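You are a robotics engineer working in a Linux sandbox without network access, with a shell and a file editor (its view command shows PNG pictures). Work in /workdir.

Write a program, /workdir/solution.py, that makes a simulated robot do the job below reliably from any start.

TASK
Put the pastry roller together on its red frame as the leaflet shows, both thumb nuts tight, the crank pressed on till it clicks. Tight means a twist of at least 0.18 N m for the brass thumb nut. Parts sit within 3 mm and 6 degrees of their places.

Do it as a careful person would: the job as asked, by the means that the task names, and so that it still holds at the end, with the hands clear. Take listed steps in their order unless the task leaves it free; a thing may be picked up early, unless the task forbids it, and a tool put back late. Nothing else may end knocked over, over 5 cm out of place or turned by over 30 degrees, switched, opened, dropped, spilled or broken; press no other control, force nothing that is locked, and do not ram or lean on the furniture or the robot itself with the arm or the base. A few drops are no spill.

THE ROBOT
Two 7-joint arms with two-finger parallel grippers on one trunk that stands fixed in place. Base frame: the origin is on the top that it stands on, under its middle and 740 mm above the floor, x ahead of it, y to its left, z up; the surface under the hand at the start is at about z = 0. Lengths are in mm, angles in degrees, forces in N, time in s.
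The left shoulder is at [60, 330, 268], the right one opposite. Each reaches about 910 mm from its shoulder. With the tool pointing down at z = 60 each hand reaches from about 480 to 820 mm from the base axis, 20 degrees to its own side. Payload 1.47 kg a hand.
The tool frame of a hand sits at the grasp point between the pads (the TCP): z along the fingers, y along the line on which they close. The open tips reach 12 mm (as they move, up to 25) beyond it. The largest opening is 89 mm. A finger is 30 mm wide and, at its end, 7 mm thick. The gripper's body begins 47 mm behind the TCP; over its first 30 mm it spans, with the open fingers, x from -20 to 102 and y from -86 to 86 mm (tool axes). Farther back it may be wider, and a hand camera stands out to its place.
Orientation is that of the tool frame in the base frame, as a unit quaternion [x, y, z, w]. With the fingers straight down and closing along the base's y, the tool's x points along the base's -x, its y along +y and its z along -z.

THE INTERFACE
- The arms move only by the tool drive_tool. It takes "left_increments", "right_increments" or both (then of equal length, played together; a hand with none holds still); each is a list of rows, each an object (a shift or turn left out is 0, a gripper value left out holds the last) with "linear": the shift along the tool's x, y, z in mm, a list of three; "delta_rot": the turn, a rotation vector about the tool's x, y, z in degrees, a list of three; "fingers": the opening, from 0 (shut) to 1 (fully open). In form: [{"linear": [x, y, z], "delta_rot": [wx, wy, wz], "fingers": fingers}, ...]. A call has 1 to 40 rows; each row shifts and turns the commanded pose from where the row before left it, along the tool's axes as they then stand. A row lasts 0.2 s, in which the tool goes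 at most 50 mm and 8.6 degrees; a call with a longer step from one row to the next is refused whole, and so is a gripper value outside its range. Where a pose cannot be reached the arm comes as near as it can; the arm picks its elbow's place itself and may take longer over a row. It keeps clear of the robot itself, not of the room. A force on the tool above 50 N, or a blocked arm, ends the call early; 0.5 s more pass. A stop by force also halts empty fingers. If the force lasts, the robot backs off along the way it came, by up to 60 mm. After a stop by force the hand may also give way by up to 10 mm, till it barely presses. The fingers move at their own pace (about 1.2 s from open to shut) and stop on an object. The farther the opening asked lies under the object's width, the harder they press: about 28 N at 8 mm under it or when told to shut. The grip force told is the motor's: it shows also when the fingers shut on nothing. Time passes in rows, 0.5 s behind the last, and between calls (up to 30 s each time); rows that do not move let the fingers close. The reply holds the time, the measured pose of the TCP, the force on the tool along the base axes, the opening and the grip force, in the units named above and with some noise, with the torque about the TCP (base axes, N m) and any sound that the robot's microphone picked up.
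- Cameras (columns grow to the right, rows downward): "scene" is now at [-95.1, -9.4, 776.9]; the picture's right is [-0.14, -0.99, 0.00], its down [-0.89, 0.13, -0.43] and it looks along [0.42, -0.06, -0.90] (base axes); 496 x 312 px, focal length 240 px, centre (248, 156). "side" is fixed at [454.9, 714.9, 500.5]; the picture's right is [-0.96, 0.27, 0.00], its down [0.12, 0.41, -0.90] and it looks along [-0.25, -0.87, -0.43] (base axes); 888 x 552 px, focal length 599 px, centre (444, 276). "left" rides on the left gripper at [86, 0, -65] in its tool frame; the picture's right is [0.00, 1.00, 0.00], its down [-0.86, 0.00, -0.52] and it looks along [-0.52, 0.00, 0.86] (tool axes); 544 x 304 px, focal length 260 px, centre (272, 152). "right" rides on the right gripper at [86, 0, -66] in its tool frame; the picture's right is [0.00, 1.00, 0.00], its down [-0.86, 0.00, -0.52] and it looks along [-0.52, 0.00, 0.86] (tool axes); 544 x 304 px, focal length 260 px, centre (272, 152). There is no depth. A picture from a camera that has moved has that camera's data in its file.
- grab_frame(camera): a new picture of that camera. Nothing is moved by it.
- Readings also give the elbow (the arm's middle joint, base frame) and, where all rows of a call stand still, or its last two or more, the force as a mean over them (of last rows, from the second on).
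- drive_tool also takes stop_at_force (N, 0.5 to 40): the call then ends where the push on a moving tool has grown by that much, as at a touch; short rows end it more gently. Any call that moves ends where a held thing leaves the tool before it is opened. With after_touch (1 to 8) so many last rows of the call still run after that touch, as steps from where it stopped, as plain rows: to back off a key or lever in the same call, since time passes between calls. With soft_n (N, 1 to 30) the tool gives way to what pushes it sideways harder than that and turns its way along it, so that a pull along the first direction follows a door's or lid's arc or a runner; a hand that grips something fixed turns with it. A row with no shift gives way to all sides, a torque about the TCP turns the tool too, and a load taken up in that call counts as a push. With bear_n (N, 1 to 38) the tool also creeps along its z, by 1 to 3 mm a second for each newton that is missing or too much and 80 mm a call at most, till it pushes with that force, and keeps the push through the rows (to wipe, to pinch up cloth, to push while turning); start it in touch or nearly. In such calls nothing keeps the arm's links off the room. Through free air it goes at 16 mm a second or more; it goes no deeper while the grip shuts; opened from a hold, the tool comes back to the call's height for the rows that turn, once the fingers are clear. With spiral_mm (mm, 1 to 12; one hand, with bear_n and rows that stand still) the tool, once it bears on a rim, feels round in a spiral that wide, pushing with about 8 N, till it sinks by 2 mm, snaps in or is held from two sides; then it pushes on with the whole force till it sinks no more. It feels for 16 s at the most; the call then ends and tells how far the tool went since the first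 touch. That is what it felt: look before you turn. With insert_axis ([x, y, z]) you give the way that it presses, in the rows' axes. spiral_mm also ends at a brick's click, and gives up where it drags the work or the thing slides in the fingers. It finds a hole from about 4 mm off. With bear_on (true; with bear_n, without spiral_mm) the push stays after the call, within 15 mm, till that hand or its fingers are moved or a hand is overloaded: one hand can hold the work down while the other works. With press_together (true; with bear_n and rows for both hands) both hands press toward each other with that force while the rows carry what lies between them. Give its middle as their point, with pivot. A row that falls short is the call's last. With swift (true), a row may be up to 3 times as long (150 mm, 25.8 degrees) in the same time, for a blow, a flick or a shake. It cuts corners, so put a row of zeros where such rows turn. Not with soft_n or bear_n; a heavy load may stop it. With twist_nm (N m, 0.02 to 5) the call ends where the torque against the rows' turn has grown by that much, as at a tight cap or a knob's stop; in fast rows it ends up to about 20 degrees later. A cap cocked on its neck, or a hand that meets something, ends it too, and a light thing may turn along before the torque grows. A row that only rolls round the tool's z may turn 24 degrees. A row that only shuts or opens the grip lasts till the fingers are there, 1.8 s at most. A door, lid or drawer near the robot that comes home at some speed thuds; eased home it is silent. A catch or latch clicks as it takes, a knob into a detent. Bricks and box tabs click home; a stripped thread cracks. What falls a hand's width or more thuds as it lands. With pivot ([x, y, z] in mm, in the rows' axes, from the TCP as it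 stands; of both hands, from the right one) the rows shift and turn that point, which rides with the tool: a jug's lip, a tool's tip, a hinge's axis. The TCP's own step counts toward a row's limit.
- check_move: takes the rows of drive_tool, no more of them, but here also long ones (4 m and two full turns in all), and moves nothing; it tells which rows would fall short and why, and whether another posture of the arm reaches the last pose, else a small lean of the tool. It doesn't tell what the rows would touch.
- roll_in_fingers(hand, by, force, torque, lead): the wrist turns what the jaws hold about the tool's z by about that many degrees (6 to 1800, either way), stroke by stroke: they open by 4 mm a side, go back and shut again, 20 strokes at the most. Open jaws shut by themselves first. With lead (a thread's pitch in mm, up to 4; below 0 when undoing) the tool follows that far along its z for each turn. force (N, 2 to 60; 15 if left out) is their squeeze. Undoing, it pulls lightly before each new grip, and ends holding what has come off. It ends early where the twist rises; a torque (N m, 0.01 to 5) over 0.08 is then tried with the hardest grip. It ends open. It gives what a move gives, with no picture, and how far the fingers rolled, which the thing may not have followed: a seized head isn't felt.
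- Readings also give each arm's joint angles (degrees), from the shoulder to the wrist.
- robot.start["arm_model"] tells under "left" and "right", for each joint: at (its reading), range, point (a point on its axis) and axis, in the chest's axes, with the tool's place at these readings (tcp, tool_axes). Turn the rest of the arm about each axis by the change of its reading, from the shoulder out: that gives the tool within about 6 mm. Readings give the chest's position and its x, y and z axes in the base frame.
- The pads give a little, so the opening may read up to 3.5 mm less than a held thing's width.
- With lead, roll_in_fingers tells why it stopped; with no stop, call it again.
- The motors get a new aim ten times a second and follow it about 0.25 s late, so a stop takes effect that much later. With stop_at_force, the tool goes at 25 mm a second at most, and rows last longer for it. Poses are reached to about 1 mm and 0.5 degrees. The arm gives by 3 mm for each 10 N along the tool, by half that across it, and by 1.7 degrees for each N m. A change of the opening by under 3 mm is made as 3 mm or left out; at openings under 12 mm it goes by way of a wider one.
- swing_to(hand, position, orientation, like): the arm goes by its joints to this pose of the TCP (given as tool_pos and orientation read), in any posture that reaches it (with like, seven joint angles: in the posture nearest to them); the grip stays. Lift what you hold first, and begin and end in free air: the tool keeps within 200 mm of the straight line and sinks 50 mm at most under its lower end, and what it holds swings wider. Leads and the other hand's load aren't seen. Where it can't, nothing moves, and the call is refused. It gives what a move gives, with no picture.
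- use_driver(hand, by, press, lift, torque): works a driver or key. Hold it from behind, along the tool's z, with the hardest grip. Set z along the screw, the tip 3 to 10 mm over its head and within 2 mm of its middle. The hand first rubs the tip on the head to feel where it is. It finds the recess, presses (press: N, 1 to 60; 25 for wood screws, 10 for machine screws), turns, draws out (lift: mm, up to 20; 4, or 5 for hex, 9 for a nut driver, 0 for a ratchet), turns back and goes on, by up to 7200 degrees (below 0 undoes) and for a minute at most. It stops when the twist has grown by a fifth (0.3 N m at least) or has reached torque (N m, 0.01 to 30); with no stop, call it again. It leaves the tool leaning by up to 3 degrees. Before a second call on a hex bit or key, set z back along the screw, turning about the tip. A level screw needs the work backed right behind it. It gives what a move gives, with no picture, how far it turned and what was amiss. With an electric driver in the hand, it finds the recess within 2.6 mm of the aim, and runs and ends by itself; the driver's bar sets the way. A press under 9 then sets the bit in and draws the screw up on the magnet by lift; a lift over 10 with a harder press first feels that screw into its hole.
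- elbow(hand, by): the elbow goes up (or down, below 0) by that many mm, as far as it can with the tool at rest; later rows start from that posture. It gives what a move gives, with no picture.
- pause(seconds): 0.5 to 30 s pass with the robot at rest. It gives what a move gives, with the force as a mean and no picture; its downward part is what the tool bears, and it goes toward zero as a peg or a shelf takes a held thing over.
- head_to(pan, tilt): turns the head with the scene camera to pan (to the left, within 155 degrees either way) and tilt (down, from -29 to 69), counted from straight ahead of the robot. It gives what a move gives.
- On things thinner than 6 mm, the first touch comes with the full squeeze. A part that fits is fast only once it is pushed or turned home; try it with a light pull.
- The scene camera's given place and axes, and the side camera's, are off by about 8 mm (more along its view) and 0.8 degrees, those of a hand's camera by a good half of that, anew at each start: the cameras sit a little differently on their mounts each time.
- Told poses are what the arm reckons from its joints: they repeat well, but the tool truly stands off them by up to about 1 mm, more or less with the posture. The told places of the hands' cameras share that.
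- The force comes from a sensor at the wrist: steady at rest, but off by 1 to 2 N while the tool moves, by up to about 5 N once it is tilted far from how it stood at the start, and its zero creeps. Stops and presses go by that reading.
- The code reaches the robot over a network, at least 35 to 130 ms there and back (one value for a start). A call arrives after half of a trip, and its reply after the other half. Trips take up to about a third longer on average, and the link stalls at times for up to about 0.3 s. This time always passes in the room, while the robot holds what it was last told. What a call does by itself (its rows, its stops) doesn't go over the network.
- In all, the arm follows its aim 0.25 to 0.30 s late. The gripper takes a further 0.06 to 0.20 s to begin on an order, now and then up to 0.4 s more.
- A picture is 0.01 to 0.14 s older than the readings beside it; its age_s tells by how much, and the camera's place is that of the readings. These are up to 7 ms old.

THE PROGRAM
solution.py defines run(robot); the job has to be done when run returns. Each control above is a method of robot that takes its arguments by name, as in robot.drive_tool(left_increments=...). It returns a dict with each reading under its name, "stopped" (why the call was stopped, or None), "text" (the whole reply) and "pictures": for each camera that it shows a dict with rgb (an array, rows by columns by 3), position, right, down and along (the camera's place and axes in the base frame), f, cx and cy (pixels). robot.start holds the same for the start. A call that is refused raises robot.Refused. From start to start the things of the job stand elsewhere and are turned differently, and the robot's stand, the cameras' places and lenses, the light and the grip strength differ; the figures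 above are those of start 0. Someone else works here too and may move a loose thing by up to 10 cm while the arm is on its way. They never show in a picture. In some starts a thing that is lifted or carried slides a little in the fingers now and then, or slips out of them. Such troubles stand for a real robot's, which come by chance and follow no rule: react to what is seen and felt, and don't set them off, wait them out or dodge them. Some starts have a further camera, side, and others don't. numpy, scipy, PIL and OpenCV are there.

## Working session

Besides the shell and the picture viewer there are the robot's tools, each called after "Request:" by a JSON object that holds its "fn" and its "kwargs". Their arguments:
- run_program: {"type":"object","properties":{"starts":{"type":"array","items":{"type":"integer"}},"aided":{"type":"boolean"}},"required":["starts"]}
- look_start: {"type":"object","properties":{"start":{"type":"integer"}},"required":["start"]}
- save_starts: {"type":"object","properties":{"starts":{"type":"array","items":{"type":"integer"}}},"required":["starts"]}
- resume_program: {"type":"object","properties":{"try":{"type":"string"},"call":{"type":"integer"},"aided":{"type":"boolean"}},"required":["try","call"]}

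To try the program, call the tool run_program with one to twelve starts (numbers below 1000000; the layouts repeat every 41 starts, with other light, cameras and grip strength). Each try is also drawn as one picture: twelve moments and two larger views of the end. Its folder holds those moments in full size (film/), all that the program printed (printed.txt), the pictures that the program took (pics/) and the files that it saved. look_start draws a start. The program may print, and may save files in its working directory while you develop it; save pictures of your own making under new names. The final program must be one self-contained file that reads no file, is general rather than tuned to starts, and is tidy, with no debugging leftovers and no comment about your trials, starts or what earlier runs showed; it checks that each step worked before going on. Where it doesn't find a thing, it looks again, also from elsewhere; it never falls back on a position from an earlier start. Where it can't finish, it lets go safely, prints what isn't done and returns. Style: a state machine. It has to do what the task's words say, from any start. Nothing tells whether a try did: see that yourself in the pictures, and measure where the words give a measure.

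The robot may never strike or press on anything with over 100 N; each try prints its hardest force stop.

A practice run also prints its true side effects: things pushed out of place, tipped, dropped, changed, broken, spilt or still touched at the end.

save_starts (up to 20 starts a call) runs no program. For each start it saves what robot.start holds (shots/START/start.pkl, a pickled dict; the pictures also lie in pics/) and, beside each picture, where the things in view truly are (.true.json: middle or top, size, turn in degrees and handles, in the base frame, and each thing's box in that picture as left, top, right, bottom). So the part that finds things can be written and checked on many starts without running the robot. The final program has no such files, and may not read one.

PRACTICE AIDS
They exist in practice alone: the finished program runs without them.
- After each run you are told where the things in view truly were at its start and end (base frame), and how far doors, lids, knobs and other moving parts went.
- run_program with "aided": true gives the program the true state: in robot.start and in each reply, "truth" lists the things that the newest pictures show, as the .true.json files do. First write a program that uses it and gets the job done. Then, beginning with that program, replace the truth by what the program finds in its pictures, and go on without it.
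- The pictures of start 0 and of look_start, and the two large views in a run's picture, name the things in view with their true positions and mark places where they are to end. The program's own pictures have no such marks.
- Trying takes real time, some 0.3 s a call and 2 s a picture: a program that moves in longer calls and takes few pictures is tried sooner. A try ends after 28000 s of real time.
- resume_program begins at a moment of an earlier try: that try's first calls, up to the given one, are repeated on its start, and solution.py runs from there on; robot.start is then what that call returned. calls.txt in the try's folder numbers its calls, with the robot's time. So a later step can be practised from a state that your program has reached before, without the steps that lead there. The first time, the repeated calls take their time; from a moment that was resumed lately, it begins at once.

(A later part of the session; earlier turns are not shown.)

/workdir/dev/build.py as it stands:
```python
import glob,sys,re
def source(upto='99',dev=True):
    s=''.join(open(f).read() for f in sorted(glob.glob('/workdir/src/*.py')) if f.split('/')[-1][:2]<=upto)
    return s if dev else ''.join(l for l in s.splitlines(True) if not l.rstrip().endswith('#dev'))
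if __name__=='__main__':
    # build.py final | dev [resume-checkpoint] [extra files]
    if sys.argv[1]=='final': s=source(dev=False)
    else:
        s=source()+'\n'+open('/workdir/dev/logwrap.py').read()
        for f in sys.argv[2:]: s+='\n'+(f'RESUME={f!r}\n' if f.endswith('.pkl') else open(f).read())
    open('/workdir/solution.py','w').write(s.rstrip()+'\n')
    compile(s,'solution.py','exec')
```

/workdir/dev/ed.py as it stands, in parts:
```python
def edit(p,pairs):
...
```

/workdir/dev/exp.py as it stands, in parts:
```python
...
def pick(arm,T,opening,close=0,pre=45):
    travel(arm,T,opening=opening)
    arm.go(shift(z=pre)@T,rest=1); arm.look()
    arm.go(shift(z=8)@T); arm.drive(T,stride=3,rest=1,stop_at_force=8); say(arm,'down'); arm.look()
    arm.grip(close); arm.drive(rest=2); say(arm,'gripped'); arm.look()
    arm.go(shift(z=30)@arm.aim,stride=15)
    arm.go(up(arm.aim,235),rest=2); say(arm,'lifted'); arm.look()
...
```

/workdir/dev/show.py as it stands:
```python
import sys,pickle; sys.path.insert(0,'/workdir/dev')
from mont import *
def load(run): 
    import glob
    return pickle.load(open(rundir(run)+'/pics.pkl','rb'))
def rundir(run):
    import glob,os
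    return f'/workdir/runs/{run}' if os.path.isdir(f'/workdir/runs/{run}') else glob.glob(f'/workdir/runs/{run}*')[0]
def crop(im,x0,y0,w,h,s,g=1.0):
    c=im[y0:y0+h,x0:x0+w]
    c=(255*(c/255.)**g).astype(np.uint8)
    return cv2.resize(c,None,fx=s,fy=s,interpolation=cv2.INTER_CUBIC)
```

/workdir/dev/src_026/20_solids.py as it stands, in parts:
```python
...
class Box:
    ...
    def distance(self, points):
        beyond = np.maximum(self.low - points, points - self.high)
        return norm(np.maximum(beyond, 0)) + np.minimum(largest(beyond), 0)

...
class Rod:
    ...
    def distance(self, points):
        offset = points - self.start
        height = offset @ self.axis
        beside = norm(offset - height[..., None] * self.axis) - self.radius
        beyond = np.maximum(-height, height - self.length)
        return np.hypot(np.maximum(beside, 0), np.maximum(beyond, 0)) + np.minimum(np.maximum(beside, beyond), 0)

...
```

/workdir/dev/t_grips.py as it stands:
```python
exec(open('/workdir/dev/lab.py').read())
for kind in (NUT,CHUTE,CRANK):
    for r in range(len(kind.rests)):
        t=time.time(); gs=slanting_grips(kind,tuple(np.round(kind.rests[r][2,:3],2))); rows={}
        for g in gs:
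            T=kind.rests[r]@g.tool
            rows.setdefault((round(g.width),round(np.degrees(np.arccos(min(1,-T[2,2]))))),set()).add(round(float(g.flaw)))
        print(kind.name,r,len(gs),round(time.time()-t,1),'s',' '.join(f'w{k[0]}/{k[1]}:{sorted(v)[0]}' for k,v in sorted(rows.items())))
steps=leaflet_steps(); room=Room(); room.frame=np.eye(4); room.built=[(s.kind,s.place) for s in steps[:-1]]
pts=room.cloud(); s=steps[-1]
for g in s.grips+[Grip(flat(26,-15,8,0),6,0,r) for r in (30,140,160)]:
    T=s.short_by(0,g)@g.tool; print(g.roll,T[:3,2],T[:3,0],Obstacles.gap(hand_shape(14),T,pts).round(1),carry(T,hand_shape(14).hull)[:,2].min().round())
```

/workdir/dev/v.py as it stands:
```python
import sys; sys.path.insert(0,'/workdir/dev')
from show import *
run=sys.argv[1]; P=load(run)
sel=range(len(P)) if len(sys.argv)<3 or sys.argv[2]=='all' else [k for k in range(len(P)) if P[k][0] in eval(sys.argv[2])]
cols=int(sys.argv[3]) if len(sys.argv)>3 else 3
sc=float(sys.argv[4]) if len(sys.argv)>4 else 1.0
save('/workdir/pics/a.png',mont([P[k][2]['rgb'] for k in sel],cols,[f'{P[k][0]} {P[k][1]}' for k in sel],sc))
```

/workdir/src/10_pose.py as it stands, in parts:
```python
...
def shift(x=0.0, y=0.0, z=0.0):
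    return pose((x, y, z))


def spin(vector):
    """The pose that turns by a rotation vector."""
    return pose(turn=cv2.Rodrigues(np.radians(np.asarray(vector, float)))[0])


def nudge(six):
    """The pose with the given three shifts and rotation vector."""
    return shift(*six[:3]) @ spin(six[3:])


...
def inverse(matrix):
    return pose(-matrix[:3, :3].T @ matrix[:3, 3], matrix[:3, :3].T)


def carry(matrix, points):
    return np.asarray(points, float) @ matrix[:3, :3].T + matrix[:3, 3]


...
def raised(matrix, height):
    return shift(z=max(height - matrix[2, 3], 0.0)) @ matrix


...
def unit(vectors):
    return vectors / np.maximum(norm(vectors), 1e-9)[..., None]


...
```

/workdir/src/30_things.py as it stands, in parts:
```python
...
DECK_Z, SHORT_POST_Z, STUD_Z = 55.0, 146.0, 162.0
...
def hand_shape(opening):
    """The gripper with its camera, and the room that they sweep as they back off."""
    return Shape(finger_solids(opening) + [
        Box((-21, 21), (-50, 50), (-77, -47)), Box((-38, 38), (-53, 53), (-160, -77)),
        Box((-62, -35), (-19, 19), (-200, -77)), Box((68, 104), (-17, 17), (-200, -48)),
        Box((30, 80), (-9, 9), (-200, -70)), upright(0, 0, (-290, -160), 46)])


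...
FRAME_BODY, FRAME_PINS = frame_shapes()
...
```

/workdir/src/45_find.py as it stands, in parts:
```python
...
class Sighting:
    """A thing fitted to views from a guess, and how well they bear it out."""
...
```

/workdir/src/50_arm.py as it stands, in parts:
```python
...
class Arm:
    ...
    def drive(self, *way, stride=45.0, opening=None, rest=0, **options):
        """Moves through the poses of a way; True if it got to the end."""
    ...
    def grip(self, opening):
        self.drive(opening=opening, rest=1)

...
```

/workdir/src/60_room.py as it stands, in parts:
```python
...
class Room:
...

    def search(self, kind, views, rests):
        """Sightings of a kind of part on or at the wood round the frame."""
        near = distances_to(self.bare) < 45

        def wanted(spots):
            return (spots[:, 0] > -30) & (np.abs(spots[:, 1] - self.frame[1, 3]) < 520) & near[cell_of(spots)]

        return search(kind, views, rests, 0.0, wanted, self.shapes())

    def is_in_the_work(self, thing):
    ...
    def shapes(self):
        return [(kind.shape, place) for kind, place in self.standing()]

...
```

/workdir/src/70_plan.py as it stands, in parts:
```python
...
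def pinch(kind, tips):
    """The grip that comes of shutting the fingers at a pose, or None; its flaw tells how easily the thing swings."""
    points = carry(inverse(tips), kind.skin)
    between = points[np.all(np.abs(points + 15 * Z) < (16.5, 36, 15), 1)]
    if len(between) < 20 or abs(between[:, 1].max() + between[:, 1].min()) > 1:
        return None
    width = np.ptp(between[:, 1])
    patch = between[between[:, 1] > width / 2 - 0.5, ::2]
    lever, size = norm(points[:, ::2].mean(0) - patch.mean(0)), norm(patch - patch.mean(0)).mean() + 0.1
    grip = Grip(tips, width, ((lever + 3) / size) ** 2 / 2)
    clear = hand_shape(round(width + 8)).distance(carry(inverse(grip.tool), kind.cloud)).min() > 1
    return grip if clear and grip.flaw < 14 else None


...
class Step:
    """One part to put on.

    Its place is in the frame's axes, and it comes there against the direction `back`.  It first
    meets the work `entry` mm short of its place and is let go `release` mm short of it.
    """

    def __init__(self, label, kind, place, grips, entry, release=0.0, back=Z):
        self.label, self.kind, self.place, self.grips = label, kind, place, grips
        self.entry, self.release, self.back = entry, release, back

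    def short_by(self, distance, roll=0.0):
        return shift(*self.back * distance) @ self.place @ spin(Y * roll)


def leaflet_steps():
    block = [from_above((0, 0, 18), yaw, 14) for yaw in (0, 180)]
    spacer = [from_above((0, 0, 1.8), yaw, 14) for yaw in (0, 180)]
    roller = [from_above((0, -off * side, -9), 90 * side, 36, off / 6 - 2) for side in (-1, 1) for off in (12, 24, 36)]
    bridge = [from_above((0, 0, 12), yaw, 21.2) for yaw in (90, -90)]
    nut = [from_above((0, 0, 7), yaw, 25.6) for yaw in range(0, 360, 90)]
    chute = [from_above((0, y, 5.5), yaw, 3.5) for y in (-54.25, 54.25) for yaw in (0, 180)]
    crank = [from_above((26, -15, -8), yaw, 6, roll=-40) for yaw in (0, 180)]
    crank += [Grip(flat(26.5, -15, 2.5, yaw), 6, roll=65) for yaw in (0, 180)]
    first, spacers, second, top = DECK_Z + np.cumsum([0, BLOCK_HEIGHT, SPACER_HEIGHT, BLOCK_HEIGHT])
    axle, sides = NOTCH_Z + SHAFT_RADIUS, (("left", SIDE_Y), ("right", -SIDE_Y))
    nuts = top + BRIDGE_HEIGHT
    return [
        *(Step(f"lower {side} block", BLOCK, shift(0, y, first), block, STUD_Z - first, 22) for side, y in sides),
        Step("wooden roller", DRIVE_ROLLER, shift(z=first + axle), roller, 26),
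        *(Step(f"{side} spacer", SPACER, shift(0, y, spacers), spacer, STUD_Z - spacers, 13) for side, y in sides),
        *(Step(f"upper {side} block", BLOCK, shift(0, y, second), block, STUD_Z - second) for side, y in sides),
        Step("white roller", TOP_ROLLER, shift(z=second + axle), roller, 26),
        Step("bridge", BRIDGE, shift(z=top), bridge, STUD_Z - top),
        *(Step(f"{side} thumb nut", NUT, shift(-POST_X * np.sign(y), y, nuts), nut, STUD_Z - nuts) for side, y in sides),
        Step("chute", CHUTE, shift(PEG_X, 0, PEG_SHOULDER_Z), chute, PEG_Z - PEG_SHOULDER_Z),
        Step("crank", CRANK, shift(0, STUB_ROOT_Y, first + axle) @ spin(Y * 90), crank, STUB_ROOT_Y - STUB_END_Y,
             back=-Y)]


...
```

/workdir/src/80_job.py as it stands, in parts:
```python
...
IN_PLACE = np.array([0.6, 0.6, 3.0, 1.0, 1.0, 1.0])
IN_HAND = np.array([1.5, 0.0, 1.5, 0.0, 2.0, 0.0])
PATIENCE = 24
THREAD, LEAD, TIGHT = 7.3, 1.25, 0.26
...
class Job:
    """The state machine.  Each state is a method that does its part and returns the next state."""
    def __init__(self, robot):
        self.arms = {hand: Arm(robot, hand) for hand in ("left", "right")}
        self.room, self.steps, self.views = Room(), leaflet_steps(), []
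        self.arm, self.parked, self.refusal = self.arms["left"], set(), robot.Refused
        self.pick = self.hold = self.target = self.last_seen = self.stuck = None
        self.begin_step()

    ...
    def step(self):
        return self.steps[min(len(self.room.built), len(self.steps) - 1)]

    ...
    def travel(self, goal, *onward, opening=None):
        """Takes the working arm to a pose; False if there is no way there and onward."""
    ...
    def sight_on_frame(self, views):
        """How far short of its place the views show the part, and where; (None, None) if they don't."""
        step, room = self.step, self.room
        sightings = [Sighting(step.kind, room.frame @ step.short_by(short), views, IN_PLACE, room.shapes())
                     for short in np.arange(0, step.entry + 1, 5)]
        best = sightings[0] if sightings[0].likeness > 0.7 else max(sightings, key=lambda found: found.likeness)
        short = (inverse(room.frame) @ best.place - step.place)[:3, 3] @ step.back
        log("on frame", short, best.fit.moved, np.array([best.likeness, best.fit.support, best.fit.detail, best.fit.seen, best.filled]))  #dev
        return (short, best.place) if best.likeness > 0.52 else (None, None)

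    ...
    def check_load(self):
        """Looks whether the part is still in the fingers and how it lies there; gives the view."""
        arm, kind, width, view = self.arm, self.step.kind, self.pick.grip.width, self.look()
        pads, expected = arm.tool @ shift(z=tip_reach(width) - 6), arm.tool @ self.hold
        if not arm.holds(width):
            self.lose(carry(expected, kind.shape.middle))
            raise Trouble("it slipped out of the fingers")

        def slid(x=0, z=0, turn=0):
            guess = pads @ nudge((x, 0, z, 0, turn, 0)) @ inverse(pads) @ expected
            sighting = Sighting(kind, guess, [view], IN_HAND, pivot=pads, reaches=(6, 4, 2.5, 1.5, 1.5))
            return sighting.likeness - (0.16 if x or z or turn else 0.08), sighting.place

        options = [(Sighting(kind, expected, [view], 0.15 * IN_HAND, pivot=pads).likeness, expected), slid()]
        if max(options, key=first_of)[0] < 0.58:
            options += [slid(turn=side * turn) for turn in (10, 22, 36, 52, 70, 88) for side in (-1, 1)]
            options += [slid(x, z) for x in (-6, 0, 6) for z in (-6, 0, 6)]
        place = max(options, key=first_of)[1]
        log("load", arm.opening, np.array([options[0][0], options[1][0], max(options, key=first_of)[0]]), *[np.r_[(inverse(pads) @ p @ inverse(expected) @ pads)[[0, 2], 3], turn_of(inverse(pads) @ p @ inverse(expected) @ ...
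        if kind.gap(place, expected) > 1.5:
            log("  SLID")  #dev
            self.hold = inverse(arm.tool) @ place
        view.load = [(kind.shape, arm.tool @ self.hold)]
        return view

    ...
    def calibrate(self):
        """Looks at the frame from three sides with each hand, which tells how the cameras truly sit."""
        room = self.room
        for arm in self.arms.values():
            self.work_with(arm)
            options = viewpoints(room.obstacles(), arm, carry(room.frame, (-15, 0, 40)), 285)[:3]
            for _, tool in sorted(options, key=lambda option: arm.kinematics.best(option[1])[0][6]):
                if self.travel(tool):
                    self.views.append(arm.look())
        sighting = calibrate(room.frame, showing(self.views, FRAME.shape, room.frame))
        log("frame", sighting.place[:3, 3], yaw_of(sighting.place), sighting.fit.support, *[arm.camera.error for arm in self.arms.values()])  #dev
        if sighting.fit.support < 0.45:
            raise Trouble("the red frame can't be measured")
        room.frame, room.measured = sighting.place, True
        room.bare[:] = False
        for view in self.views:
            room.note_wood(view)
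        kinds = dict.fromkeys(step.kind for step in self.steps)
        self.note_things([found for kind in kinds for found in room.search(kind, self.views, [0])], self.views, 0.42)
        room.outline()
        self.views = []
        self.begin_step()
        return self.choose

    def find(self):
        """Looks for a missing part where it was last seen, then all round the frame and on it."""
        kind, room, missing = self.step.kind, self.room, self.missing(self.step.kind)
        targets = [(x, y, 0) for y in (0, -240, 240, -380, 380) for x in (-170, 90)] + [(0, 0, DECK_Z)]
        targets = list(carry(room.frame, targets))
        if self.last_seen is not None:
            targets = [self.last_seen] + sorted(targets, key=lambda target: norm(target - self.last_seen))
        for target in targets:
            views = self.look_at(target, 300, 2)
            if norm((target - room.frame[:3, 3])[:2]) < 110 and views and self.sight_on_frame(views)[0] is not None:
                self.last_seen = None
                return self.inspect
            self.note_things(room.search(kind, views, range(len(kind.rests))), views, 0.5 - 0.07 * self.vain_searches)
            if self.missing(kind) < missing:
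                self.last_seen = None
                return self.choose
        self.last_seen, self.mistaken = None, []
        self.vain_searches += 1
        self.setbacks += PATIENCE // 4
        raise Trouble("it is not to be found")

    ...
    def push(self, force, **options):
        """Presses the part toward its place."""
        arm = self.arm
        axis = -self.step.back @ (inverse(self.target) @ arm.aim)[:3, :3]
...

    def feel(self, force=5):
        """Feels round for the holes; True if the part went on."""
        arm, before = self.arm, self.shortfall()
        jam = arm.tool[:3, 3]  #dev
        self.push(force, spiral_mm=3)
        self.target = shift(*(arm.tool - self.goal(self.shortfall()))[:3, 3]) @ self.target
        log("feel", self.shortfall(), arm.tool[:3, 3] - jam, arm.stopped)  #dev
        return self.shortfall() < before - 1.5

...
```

```bash
cd /workdir && cat > /tmp/e.py <<'E'
exec(open('/workdir/dev/ed.py').read())
edit('70_plan.py',[
("    clear = hand_shape(round(width + 8)).distance(carry(inverse(grip.tool), kind.cloud)).min() > 1\n",
 "    near = carry(inverse(grip.tool), kind.cloud)\n    clear = hand_shape(round(width + 8)).distance(np.vstack([near, near - 2.5 * Z])).min() > 1\n"),
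('''    def __init__(self, label, kind, place, grips, entry, release=0.0, back=Z):
        self.label, self.kind, self.place, self.grips = label, kind, place, grips
        self.entry, self.release, self.back = entry, release, back
''','''    def __init__(self, label, kind, place, grips, entry, release=0.0, back=Z, rolls=(0,)):
        self.label, self.kind, self.place, self.grips = label, kind, place, grips
        self.entry, self.release, self.back, self.rolls = entry, release, back, rolls
'''),
("             back=-Y)]","             back=-Y, rolls=sorted(range(-48, 70, 6), key=abs))]"),
("    meets the work `entry` mm short of its place and is let go `release` mm short of it.\n",
 "    meets the work `entry` mm short of its place and is let go `release` mm short of it.  The\n    rolls are the angles at which it may hang there.\n"),
])
edit('80_job.py',[
('''        sightings = [Sighting(step.kind, room.frame @ step.short_by(short), views, IN_PLACE, room.shapes())
                     for short in np.arange(0, step.entry + 1, 5)]
        best = sightings[0] if sightings[0].likeness > 0.7 else max(sightings, key=lambda found: found.likeness)
''','''        best = None
        for short, roll in itertools.product(np.arange(0, step.entry + 1, 5), step.rolls):
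            sighting = Sighting(step.kind, room.frame @ step.short_by(short, roll), views, IN_PLACE, room.shapes())
            best = sighting if best is None or sighting.likeness > best.likeness else best
            if best.likeness > 0.7:
                break
'''),
("IN_HAND = np.array([1.5, 0.0, 1.5, 0.0, 2.0, 0.0])\n","IN_HAND = np.array([1.5, 0.0, 1.5, 0.0, 2.0, 0.0])\n"),
('''        def slid(x=0, z=0, turn=0):
            guess = pads @ nudge((x, 0, z, 0, turn, 0)) @ inverse(pads) @ expected
            sighting = Sighting(kind, guess, [view], IN_HAND, pivot=pads, reaches=(6, 4, 2.5, 1.5, 1.5))
            return sighting.likeness - (0.16 if x or z or turn else 0.08), sighting.place

        options = [(Sighting(kind, expected, [view], 0.15 * IN_HAND, pivot=pads).likeness, expected), slid()]
        if max(options, key=first_of)[0] < 0.58:
''','''        def slid(x=0, z=0, turn=0, slack=IN_HAND, doubt=0.16):
            guess = pads @ nudge((x, 0, z, 0, turn, 0)) @ inverse(pads) @ expected
            sighting = Sighting(kind, guess, [view], slack, pivot=pads, reaches=(6, 4, 2.5, 1.5, 1.5))
            return sighting.likeness - doubt, sighting.place

        downward = np.maximum(IN_HAND * np.abs(np.r_[pads[2, :3], 0, 1, 0]), 0.1 * IN_HAND)
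        options = [(slid(slack=0.12 * IN_HAND, doubt=0)[0], expected), slid(slack=downward, doubt=0.08)]
        if max(options, key=first_of)[0] < 0.58:
'''),
("            options += [slid(turn=side * turn) for turn in (10, 22, 36, 52, 70, 88) for side in (-1, 1)]\n",
 "            options += [slid(turn=side * turn) for turn in (10, 22, 36, 52, 70, 88) for side in (-1, 1)]\n"),
("self.push(force, spiral_mm=3)","self.push(force, spiral_mm=4)"),
])
edit('60_room.py',[
('''        """Sightings of a kind of part on or at the wood round the frame."""
''','''        """Sightings of a kind of part on the wood round the frame, or on the frame's deck."""
'''),
('''        def wanted(spots):
''','''        def on_deck(spots):
            return FRAME_BODY.distance(carry(inverse(self.frame), spots * (1, 1, 0) + 40 * Z)) < 5

        def on_wood(spots):
'''),
("        return search(kind, views, rests, 0.0, wanted, self.shapes())\n",
 "        levels = [(0.0, on_wood)] + [(DECK_Z, on_deck)] * self.begun\n        return [found for level in levels for found in search(kind, views, rests, *level, self.shapes())]\n".replace('self.begun','(len(rests) > 1 or len(kind.rests) == 1)').replace(" * (len(rests) > 1 or len(kind.rests) == 1)"," * anywhere").replace("views, rests, *level","views, rests, *level")),
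("    def search(self, kind, views, rests):","    def search(self, kind, views, fallen):"),
('''on the wood round the frame, or on the frame's deck."""''','''on the wood round the frame; fallen ones may lie any way up, or on its deck."""'''),
("        levels = [(0.0, on_wood)] + [(DECK_Z, on_deck)] * anywhere\n","        rests = range(len(kind.rests) if fallen else 1)\n        levels = [(0.0, on_wood)] + [(DECK_Z, on_deck)] * fallen\n"),
])
edit('80_job.py',[("room.search(kind, self.views, [0])","room.search(kind, self.views, False)"),("room.search(kind, views, range(len(kind.rests)))","room.search(kind, views, True)")])
E
python3 /tmp/e.py && sed -i 's/s.short_by(0,g)/s.short_by(0,g.roll)/; s/for kind in (NUT,CHUTE,CRANK)/for kind in (BLOCK,SPACER,BRIDGE,NUT,CHUTE,CRANK)/; /^steps=leaflet/,$d' dev/t_grips.py && python3 dev/t_grips.py | cut -c1-220
cat > dev/x_drop.py <<'E'
_rng=None; DROP_P=dict(lift=0.22,travel=0.3,offer=0.0); _dropped={}
def _maybe(job,where):
    global _rng
    if _rng is None: _rng=np.random.default_rng(int(abs(job.room.frame[1,3]*1000)))
    if _dropped.get(job.step.label) or _rng.random()>DROP_P[where]: return False
    _dropped[job.step.label]=True; print('FORCED DROP',where,job.step.label); return True
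_offer=Job.offer
def offer(self):
    arm=self.arm; w=self.pick.grip.width
    if _maybe(self,'lift'):
        arm.drive(shift(z=_rng.uniform(0,30))@arm.aim@spin(unit(_rng.normal(size=3)*(1,1,0))*_rng.uniform(15,35)))
        arm.grip(w+14); arm.drive(rest=3); arm.grip(0); arm.drive(rest=2); self.check_load()
    elif _maybe(self,'travel'):
        arm.drive(raised(arm.aim,_rng.uniform(130,230))@spin(unit(_rng.normal(size=3)*(1,1,0))*_rng.uniform(0,15)))
        d=unit((self.room.frame[:3,3]-arm.aim[:3,3])*(1,1,0))
        arm.drive(shift(*d*50)@arm.aim,stride=20,opening=w+14); arm.drive(rest=3); arm.grip(0); arm.drive(rest=2); self.check_load()
    elif _maybe(self,'offer'):
        self.travel(shift(*_rng.normal(size=2)*18,_rng.uniform(0,30))@self.room.frame@self.step.short_by(self.step.entry+45,self.pick.grip.roll)@inverse(self.hold))
        arm.grip(w+14); arm.drive(rest=3); arm.grip(0); arm.drive(rest=2); self.check_load()
    return _offer(self)
Job.offer=offer
E
python3 dev/build.py dev dev/x_drop.py
```

```text
bearing block 0 54 2.5 s w14/0:0 w15/15:5 w15/30:1 w15/38:2 w15/45:2 w15/50:2 w15/55:4 w15/60:4 w55/0:1 w55/15:1 w55/30:1 w55/38:2 w55/45:2 w55/50:2 w55/55:3 w55/60:3
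bearing block 1 30 1.2 s w55/0:20 w55/15:20 w55/30:5 w55/38:6 w55/45:5 w55/50:6 w55/55:5 w55/60:5
bearing block 2 54 2.5 s w14/0:20 w15/15:25 w15/30:21 w15/38:22 w15/45:22 w15/50:22 w15/55:23 w15/60:24 w55/0:20 w55/15:20 w55/30:2 w55/38:3 w55/45:4 w55/50:4 w55/55:5 w55/60:5
spacer 0 54 0.8 s w14/0:0 w14/15:1 w14/30:2 w14/38:2 w14/45:2 w14/50:3 w14/55:3 w14/60:4 w55/0:1 w55/15:2 w55/30:2 w55/38:3 w55/45:3 w55/50:3 w55/55:4 w55/60:4
spacer 1 30 0.4 s w55/0:20 w55/15:21 w55/30:13 w55/38:17 w55/45:12 w55/50:12 w55/55:11 w55/60:9
bridge 0 34 4.2 s w15/0:8 w15/15:12 w21/0:0 w21/15:1 w21/30:1 w21/38:2 w21/45:2 w21/50:3 w21/55:3 w21/60:4
bridge 1 22 2.4 s w14/15:21 w15/0:26 w15/15:27 w15/30:31 w15/38:30 w15/45:29 w15/50:16 w15/55:16 w15/60:16
bridge 2 76 5.2 s w15/0:29 w15/15:29 w15/30:14 w15/38:12 w15/45:12 w15/50:12 w15/55:10 w15/60:10 w21/0:20 w21/15:21 w21/30:22 w21/38:23 w21/45:23 w21/50:24 w21/55:24 w21/60:24
thumb nut 0 180 3.1 s w25/0:1 w25/15:1 w25/30:2 w25/38:2 w25/45:3 w25/50:3 w25/55:3 w25/60:4 w26/0:1 w26/15:1 w26/30:2 w26/38:2 w26/45:3 w26/50:3 w26/55:4 w26/60:4
thumb nut 1 30 0.5 s w25/0:21 w25/15:21 w25/30:3 w25/38:4 w25/45:5 w25/50:5 w25/55:6 w25/60:6
thumb nut 2 180 3.0 s w16/38:4 w25/0:21 w25/15:21 w25/30:5 w25/38:22 w25/45:5 w25/50:5 w25/55:5 w25/60:4 w26/0:21 w26/15:21 w26/30:6 w26/38:6 w26/45:6 w26/50:6 w26/55:5 w26/60:5
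chute 0 150 5.3 s w4/0:1 w4/15:2 w4/30:3 w4/38:4 w4/45:5 w4/50:5 w4/55:5 w4/60:6 w54/0:0 w54/15:1 w54/30:3 w54/38:3 w54/45:4 w54/50:4 w54/55:4 w54/60:5
chute 1 66 3.1 s w4/0:21 w4/15:22 w4/30:3 w4/38:4 w4/45:5 w4/50:5 w4/55:5 w4/60:6
chute 2 30 1.5 s w54/0:21 w54/15:21 w54/30:3 w54/38:4 w54/45:4 w54/50:4 w54/55:5 w54/60:5
chute 3 30 4.4 s w54/0:20 w54/15:20 w54/30:1 w54/38:1 w54/45:2 w54/50:2 w54/55:3 w54/60:3
crank 0 40 0.8 s w6/30:1 w6/38:2 w6/45:3 w6/50:3 w6/55:3 w19/0:2 w19/15:1 w19/30:3 w19/38:3 w19/45:6 w19/50:6 w19/55:6 w19/60:7
crank 1 40 0.9 s w6/30:1 w6/38:2 w6/45:3 w6/50:3 w6/55:3 w19/0:2 w19/15:1 w19/30:3 w19/38:3 w19/45:6 w19/50:6 w19/55:6 w19/60:7
```

```bash
cd /workdir && sed -i 's/near - 2.5 \* Z/near - 4 * Z/' src/70_plan.py && python3 dev/t_grips.py | cut -c1-200 | grep "nut\|crank 0\|chute 0\|bridge 1" ; python3 dev/build.py dev dev/x_drop.py
```

```text
bridge 1 22 2.6 s w14/15:21 w15/0:26 w15/15:27 w15/30:31 w15/38:30 w15/45:29 w15/50:16 w15/55:16 w15/60:16
thumb nut 0 180 3.1 s w25/0:1 w25/15:1 w25/30:2 w25/38:2 w25/45:3 w25/50:3 w25/55:3 w25/60:4 w26/0:1 w26/15:1 w26/30:2 w26/38:2 w26/45:3 w26/50:3 w26/55:4 w26/60:4
thumb nut 1 30 0.5 s w25/0:21 w25/15:21 w25/30:3 w25/38:4 w25/45:5 w25/50:5 w25/55:6 w25/60:6
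thumb nut 2 180 2.9 s w25/0:21 w25/15:21 w25/30:5 w25/38:6 w25/45:5 w25/50:5 w25/55:5 w25/60:4 w26/0:21 w26/15:21 w26/30:6 w26/38:6 w26/45:6 w26/50:6 w26/55:5 w26/60:5
chute 0 130 5.3 s w4/0:1 w4/15:2 w4/30:5 w4/38:9 w4/45:9 w4/50:9 w4/55:5 w4/60:6 w54/0:0 w54/15:1 w54/30:3 w54/38:3 w54/45:4 w54/50:4 w54/55:4 w54/60:5
crank 0 40 0.9 s w6/30:1 w6/38:2 w6/45:3 w6/50:3 w6/55:3 w19/0:2 w19/15:1 w19/30:3 w19/38:3 w19/45:6 w19/50:6 w19/55:8 w19/60:8
```

```bash
cd /workdir && sed -i 's/DROP_P=dict(lift=0.22,travel=0.3,offer=0.0)/DROP_P=dict(lift=0.17,travel=0.25,offer=0.15)/' dev/x_drop.py && python3 dev/build.py dev dev/x_drop.py
```

```text
(no output)
```

Request:
{"fn": "run_program", "kwargs": {"starts": [9,11,12,14], "aided": true}}

```text
start 9: the program ran to its end; ended at 1163 s after 728 calls; force stops 0; side effects: none; picture: runs/028_start9/film.png
truly, at the start (base frame, mm): bearing block middle [127.0, -35.0, 15.0], turned 2.0 degrees; bearing block middle [372.0, 76.0, 15.0], turned 76.0 degrees; roller spacer middle [447.0, -83.0, 5.0], turned 124.0 degrees; bearing block middle [298.0, 100.0, 15.0], turned 180.0 degrees; bearing block middle [211.0, 83.0, 15.0], turned 39.0 degrees; roller spacer middle [428.0, 26.0, 5.0], turned 173.0 degrees; wooden drive roller middle [332.0, -204.0, 18.0], turned -77.0 degrees; white top roller middle [390.0, -305.0, 18.0], turned -94.0 degrees; roller bridge middle [385.0, 279.0, 12.0], turned 173.0 degrees; feed chute middle [122.0, -190.0, 9.0], turned -35.0 degrees; brass thumb nut middle [180.0, 168.0, 9.0], turned 167.0 degrees; brass thumb nut middle [166.0, 220.0, 9.0], turned -98.0 degrees; roller crank middle [335.0, -389.0, 10.0], turned 10.0 degrees; pastry roller leaflet middle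 [605.0, -102.0, 133.0], turned -86.0 degrees; pink tiffin tier middle [325.0, -560.0, 15.0], turned 0.0 degrees; blue tiffin lid middle [325.0, -688.0, 14.0], turned 0.0 degrees
truly, at the end (base frame, mm): bearing block middle [355.0, -100.0, 70.0], turned -102.0 degrees; bearing block middle [340.0, -131.0, 70.0], turned 90.0 degrees; roller spacer middle [447.0, -83.0, 5.0], turned 124.0 degrees; bearing block middle [340.0, 10.0, 70.0], turned 91.0 degrees; bearing block middle [227.0, 97.0, 7.0], turned 137.0 degrees; roller spacer middle [428.0, 26.0, 5.0], turned 173.0 degrees; wooden drive roller middle [330.0, -70.0, 100.0], turned -14.0 degrees; white top roller middle [390.0, -305.0, 18.0], turned -94.0 degrees; roller bridge middle [385.0, 279.0, 12.0], turned 173.0 degrees; feed chute middle [122.0, -190.0, 9.0], turned -35.0 degrees; brass thumb nut middle [180.0, 168.0, 9.0], turned 167.0 degrees; brass thumb nut middle [166.0, 220.0, 9.0], turned -98.0 degrees; roller crank middle [335.0, -389.0, 10.0], turned 10.0 degrees; blue tiffin lid middle [325.0, -688.0, 14.0], turned 0.0 degrees; stamp spring middle [390.0, 612.0, 11.0], turned -90.0 degrees; stamp spring middle [390.0, 540.0, 11.0], turned -90.0 degrees
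Not done: chute
Not done: crank
clock 1162.5 real 1479 cpu 162

start 11: the program ran to its end; ended at 2078 s after 1216 calls; force stops 0; side effects: none; picture: runs/028_start11/film.png
truly, at the start (base frame, mm): bearing block middle [210.0, -385.0, 15.0], turned 129.0 degrees; bearing block middle [394.0, -85.0, 15.0], turned -148.0 degrees; roller spacer middle [312.0, -129.0, 5.0], turned -77.0 degrees; bearing block middle [60.0, -148.0, 15.0], turned 20.0 degrees; bearing block middle [480.0, -144.0, 15.0], turned 166.0 degrees; roller spacer middle [457.0, -322.0, 5.0], turned -50.0 degrees; wooden drive roller middle [386.0, -415.0, 18.0], turned -99.0 degrees; white top roller middle [417.0, -485.0, 18.0], turned -92.0 degrees; roller bridge middle [483.0, 65.0, 12.0], turned -15.0 degrees; feed chute middle [189.0, -494.0, 9.0], turned -3.0 degrees; brass thumb nut middle [130.0, 49.0, 9.0], turned 46.0 degrees; brass thumb nut middle [246.0, -102.0, 9.0], turned 126.0 degrees; roller crank middle [387.0, -560.0, 10.0], turned 11.0 degrees; pastry roller leaflet middle [619.0, -260.0, 133.0], turned -90.0 degrees; orange stamp shell middle [280.0, 170.0, 17.0], turned -82.0 degrees; yellow stamp shell middle [360.0, 170.0, 17.0], turned -90.0 degrees
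truly, at the end (base frame, mm): bearing block middle [340.0, -190.0, 109.0], turned -90.0 degrees; bearing block middle [339.0, -190.0, 70.0], turned 90.0 degrees; roller spacer middle [339.0, -330.0, 89.0], turned -90.0 degrees; bearing block middle [340.0, -330.0, 109.0], turned 90.0 degrees; bearing block middle [340.0, -330.0, 70.0], turned -90.0 degrees; roller spacer middle [339.0, -190.0, 89.0], turned -90.0 degrees; wooden drive roller middle [340.0, -268.0, 79.0], turned -180.0 degrees; white top roller middle [340.0, -259.0, 118.0], turned 0.0 degrees; roller bridge middle [340.0, -260.0, 136.0], turned -90.0 degrees; feed chute middle [284.0, -259.0, 102.0], turned -90.0 degrees; brass thumb nut middle [360.0, -330.0, 157.0], turned -31.0 degrees; brass thumb nut middle [320.0, -190.0, 157.0], turned 84.0 degrees; roller crank middle [381.0, -570.0, 10.0], turned 60.0 degrees; stamp spring middle [390.0, 412.0, 11.0], turned -90.0 degrees; pink tiffin tier middle [325.0, -760.0, 15.0], turned 0.0 degrees; stamp spring middle [390.0, 340.0, 11.0], turned -90.0 degrees
  [1215] travel right [ 300. -700.  330.] 139
Not done: crank
clock 2077.5 real 3081 cpu 351

start 12: the program ran to its end; ended at 1067 s after 723 calls; force stops 0; side effects: none; picture: runs/028_start12/film.png
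truly, at the start (base frame, mm): bearing block middle [454.0, -163.0, 15.0], turned 76.0 degrees; bearing block middle [232.0, 96.0, 15.0], turned 118.0 degrees; roller spacer middle [534.0, 272.0, 5.0], turned -20.0 degrees; bearing block middle [220.0, 220.0, 15.0], turned -6.0 degrees; bearing block middle [367.0, 300.0, 15.0], turned -37.0 degrees; roller spacer middle [308.0, 108.0, 5.0], turned 42.0 degrees; wooden drive roller middle [385.0, -240.0, 18.0], turned -88.0 degrees; white top roller middle [336.0, -300.0, 18.0], turned -90.0 degrees; roller bridge middle [441.0, 149.0, 12.0], turned -92.0 degrees; feed chute middle [177.0, -210.0, 9.0], turned -80.0 degrees; brass thumb nut middle [135.0, 134.0, 9.0], turned -177.0 degrees; brass thumb nut middle [271.0, 217.0, 9.0], turned -82.0 degrees; roller crank middle [461.0, -373.0, 10.0], turned 17.0 degrees; pastry roller leaflet middle [600.0, -42.0, 133.0], turned -90.0 degrees; pink tiffin tier middle [325.0, -560.0, 15.0], turned 0.0 degrees; blue tiffin lid middle [325.0, -688.0, 14.0], turned 0.0 degrees
truly, at the end (base frame, mm): bearing block middle [456.0, -161.0, 15.0], turned 77.0 degrees; bearing block middle [250.0, 8.0, 7.0], turned 0.0 degrees; roller spacer middle [295.0, -268.0, 5.0], turned 112.0 degrees; bearing block middle [340.0, -130.0, 70.0], turned -90.0 degrees; bearing block middle [340.0, 10.0, 70.0], turned -90.0 degrees; roller spacer middle [339.0, 10.0, 90.0], turned -90.0 degrees; wooden drive roller middle [341.0, -68.0, 80.0], turned 0.0 degrees; white top roller middle [336.0, -300.0, 18.0], turned -90.0 degrees; roller bridge middle [441.0, 149.0, 12.0], turned -92.0 degrees; feed chute middle [177.0, -210.0, 9.0], turned -80.0 degrees; brass thumb nut middle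 [135.0, 134.0, 9.0], turned -177.0 degrees; brass thumb nut middle [271.0, 217.0, 9.0], turned -82.0 degrees; roller crank middle [461.0, -373.0, 10.0], turned 17.0 degrees; blue tiffin lid middle [325.0, -688.0, 14.0], turned 0.0 degrees; stamp spring middle [390.0, 612.0, 11.0], turned -90.0 degrees; stamp spring middle [390.0, 540.0, 11.0], turned -90.0 degrees
Not done: chute
Not done: crank
clock 1066.9 real 1336 cpu 132

start 14: the program ran to its end; ended at 1728 s after 980 calls; force stops 0; side effects: none; picture: runs/028_start14/film.png
truly, at the start (base frame, mm): bearing block middle [395.0, -27.0, 15.0], turned 55.0 degrees; bearing block middle [150.0, 211.0, 15.0], turned 87.0 degrees; roller spacer middle [450.0, 229.0, 5.0], turned 7.0 degrees; bearing block middle [429.0, 301.0, 15.0], turned 32.0 degrees; bearing block middle [74.0, 151.0, 15.0], turned 52.0 degrees; roller spacer middle [414.0, 361.0, 5.0], turned 71.0 degrees; wooden drive roller middle [304.0, -163.0, 18.0], turned -93.0 degrees; white top roller middle [359.0, -255.0, 18.0], turned -97.0 degrees; roller bridge middle [336.0, 197.0, 12.0], turned -73.0 degrees; feed chute middle [109.0, -54.0, 9.0], turned -96.0 degrees; brass thumb nut middle [153.0, 79.0, 9.0], turned 77.0 degrees; brass thumb nut middle [379.0, 44.0, 9.0], turned -161.0 degrees; roller crank middle [201.0, -316.0, 10.0], turned -8.0 degrees; pastry roller leaflet middle [560.0, -35.0, 133.0], turned -89.0 degrees; pink tiffin tier middle [275.0, -510.0, 15.0], turned 0.0 degrees
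truly, at the end (base frame, mm): bearing block middle [291.0, -80.0, 109.0], turned 90.0 degrees; bearing block middle [290.0, -80.0, 70.0], turned 90.0 degrees; roller spacer middle [290.0, 60.0, 89.0], turned 89.0 degrees; bearing block middle [290.0, 60.0, 70.0], turned 90.0 degrees; bearing block middle [290.0, 60.0, 109.0], turned -90.0 degrees; roller spacer middle [290.0, -80.0, 89.0], turned 89.0 degrees; wooden drive roller middle [290.0, -18.0, 79.0], turned -180.0 degrees; white top roller middle [291.0, -10.0, 118.0], turned 0.0 degrees; roller bridge middle [290.0, -10.0, 136.0], turned -90.0 degrees; feed chute middle [234.0, -11.0, 102.0], turned 90.0 degrees; brass thumb nut middle [310.0, -80.0, 157.0], turned 171.0 degrees; brass thumb nut middle [270.0, 60.0, 157.0], turned 77.0 degrees; roller crank middle [290.0, -126.0, 54.0], turned -180.0 degrees; stamp spring middle [340.0, 590.0, 11.0], turned -90.0 degrees; stamp spring middle [340.0, 662.0, 11.0], turned -90.0 degrees; orange stamp button middle [400.0, 590.0, 10.0], turned -90.0 degrees
[977] t=1720 == withdraw (crank)
  [978] travel right [ 300. -700.  330.] 207
clock 1727.8 real 2393 cpu 135
```

```bash
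cd /workdir && cat > dev/tr.py <<'E'
import sys,glob,re
# troubles and slides of a batch
for d in sorted(glob.glob(f'/workdir/runs/{sys.argv[1]}*'),key=lambda s:int(s.split('start')[1])):
    L=open(d+'/out.txt').read().splitlines(); last=0; out=[]; nd=[l for l in L if l.startswith('Not done')]
    for l in L:
        m=re.match(r'\s*\[(\d+)\]',l)
        if m: last=m.group(1)
        if l.startswith('Not done') or 'left the tool' in l and 'TEXT' not in l: continue
        t=None
        if not m and not l.startswith('clock'): t=l[:110]
        elif 'TEXT' in l and re.search('leant|heard|limit|blocked|touch(ed|es)',l) and not re.search('heard: (snap|thud)',l): t=l.split('TEXT')[1][:110]
        if t:
            t=t.replace('it slipped out of the fingers','SLIP').replace('the fingers ','')
            if out and out[-1][0]==t: out[-1][1].append(last)
            else: out.append((t,[last]))
    print(d.split('/')[-1],L[-1][:30],'NOT DONE from '+nd[0][10:] if nd else 'done','relays',sum('== set_down' in l for l in L),'feels',sum(' feel ' in l for l in L),'finds',sum('== find' in l for l in L))
    for t,n in out[:int(sys.argv[2]) if len(sys.argv)>2 else 14]: print('    ',','.join(map(str,n)),t)
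E
python3 dev/tr.py 028 40 | grep -v "SLIP$"
```

```text
028_start9 clock 1162.5 real 1479 cpu 162 NOT DONE from wooden roller relays 1 feels 1 finds 11
     56 FORCED DROP lift lower left block
     119 FORCED DROP offer lower right block
     199 FORCED DROP offer wooden roller
     322,606 wooden roller: it is not to be found
     725 wooden roller: no hand can get at it
028_start11 clock 2077.5 real 3081 cpu 351 NOT DONE from crank relays 27 feels 5 finds 8
     59 FORCED DROP lift lower left block
     178 FORCED DROP travel left spacer
     267 FORCED DROP lift right spacer
     402 FORCED DROP travel upper right block
     576 FORCED DROP travel right thumb nut
     640 FORCED DROP travel chute
     734 FORCED DROP offer crank
     1213 crank: it has been tried too often
028_start12 clock 1066.9 real 1336 cpu 132 NOT DONE from right spacer relays 0 feels 1 finds 10
     55 FORCED DROP lift lower left block
     149 FORCED DROP travel wooden roller
     242 FORCED DROP offer right spacer
     377 right spacer: it is not to be found
     493,546 right spacer: no hand can get at it
     700 right spacer: it is not to be found
     719 right spacer: it has been tried too often
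028_start14 clock 1727.8 real 2393 cpu 135 done relays 10 feels 2 finds 9
     60 FORCED DROP travel lower left block
     414 FORCED DROP travel upper right block
     527 FORCED DROP travel white roller
     614 FORCED DROP lift bridge
     708 FORCED DROP travel right thumb nut
     822 FORCED DROP lift chute
     930 FORCED DROP lift crank
```

```bash
cd /workdir && awk '/FORCED DROP offer lower right/{f=1} /FORCED DROP offer wooden/{f=0} f' runs/028_start9/out.txt | grep -v "travel\| aim \|aside\|sink\|load" | head -40 | cut -c1-150; echo; awk '/FORCED DROP offer crank/{f=1} f' runs/028_start11/out.txt | grep "try\|sight\|set down\|SLID" | head -16 | cut -c1-150; python3 dev/v.py 028_start9 "range(125,235)" 3 0.8
```

```text
FORCED DROP offer lower right block
  [123] TEXT heard: thud
lower right block: it slipped out of the fingers
[127] t=199 == recover (lower right block)
[128] t=202 == choose (lower right block)
[128] t=202 == find (lower right block)
  [135] on frame 14.12 [ 0.37 -0.36 -0.88  0.36 -0.05  0.85] [0.24 0.32 0.44 0.84 0.01]
  [135] sighting bearing block [371.17  76.99  14.95] [ 0. -0.  1.] 0.93 1
  [135] sighting bearing block [ 356.1  -101.44   70.11] [-0.  0. -1.] 0.93 0
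  [135] sighting bearing block [339.36  10.62  69.88] [ 0. -0.  1.] 0.9 0
  [135] sighting bearing block [227.21  96.77   7.67] [ 0.  1. -0.] 0.79 1
  [135] sighting bearing block [-42.58  52.67   7.79] [-0.  1. -0.] 0.54 0
  [135] sighting bearing block [376.42  26.75  69.97] [-0. -0.  1.] 0.52 0
  [135] sighting bearing block [301.38  29.67  69.98] [-0.  0.  1.] 0.48 0
  [135] sighting bearing block [ 382.91 -117.52   14.97] [-0.  0. -1.] 0.37 1
  [135] sighting bearing block [17.6  19.12 14.97] [-0. -0.  1.] 0.35 0
  [135] sighting bearing block [ 579.29 -200.75   14.99] [0. 0. 1.] 0.35 0
[135] t=209 == choose (lower right block)
  [135] try lower right block False right 11.88 [371.31  77.07  15.  ] [-0.06 -0.25 -0.97] 73.5
[137] t=227 == approach (lower right block)
  [138] confirm bearing block [371.64  76.05  14.72] [ 0.35 -0.93 -0.16 -0.   -0.   -0.16] [0.94 0.95 0.86 1.   0.99 0.97]
  [140] confirm bearing block [371.53  75.9   14.65] [-0.08 -0.13 -0.28 -0.   -0.    0.09] [0.85 0.93 0.79 1.   0.99 0.89]
  [142] at grasp [-0.12 -0.12  0.08] [-0.3  0.1 -0.1]
[142] t=233 == grasp (lower right block)
  [145] gripped 54.7 [-0.2  0.3  0.4] [ 0.15 -0.02 -0.03 -0.    0.   -0.14] [0.87 0.54 0.55]
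[148] t=238 == set_down (lower right block)
  [153] set down [ 0.65  0.07 -0.13] [-0.9 -0.7  4.4]
[156] t=250 == choose (lower right block)
  [156] try lower right block True right 0.84 [360. 130.  15.] [-0.  0. -1.] 32
[159] t=255 == approach (lower right block)
  [160] confirm bearing block [360.39 130.4   14.84] [ 0.43  0.38 -0.08  0.    0.    0.22] [0.94 0.97 0.83 1.   0.97 1.  ]
  [162] confirm bearing block [360.37 130.41  14.69] [-0.02  0.01 -0.21  0.    0.   -0.04] [0.9  0.97 0.78 1.   0.99 1.  ]
  [164] at grasp [ 0.57  0.   -0.3 ] [-0.1  0.2 -0.2]
[164] t=261 == grasp (lower right block)
  [167] gripped 14.0 [-0.1  0.3  0.1] [-0.59  0.17 -0.02  0.    0.    0.41] [0.86 0.37 0.4 ]
[170] t=266 == offer (lower right block)
  [175] target [ 0.06 -0.25  0.07  0.   -0.    0.01] [0.89 0.74]
[177] t=274 == lower (lower right block)
  [178] TEXT stopped in row 5 (right hand): the force on the tool changed by as much as was asked; the commanded pose now lies on the row's line, as f
  [179] feel 25.2 [ -0.5  -0.2 -80. ] None

  [751] sighting crank [ 275.61 -424.59    9.55] [-0. -0. -1.] 0.67 0
  [751] sighting crank [ 283.51 -325.83    9.54] [-0. -0. -1.] 0.44 0
  [751] sighting crank [ 367.43 -325.9     9.47] [-0. -0.  1.] 0.37 0
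  [751] sighting crank [ 536.24 -282.86    9.63] [ 0. -0. -1.] 0.33 0
  [751] sighting crank [ 296.34 -311.58   64.55] [-0. -0. -1.] 0.29 0
  [751] sighting crank [ 367.46 -323.24   64.57] [-0. -0.  1.] 0.27 0
  [751] try crank False right 12.84 [ 275.61 -424.59    9.61] [-0.15  0.21 -0.97] 37.22
  [769] set down [-0.19  0.54 -0.06] [-0.6  0.1  1.2]
  [772] try crank False right 12.22 [ 360.   -510.      9.61] [-0.22  0.13 -0.97] 37.22
  [790] set down [-0.4   0.6  -0.02] [-0.9  0.2  1.2]
  [793] try crank False right 12.22 [ 380.   -570.      9.61] [-0.22  0.13 -0.97] 37.22
  [811] set down [ 0.39 -0.04  0.24] [-0.6  0.4  1.1]
  [814] try crank False right 12.22 [ 360.   -510.      9.61] [-0.22  0.13 -0.97] 37.22
  [832] set down [ 0.04  0.69 -0.21] [-0.8  0.1  1. ]
  [835] try crank False right 12.22 [ 380.   -570.      9.61] [-0.22  0.13 -0.97] 37.22
  [853] set down [ 0.2  -0.2  -0.02] [-0.6  0.3  1.1]
```

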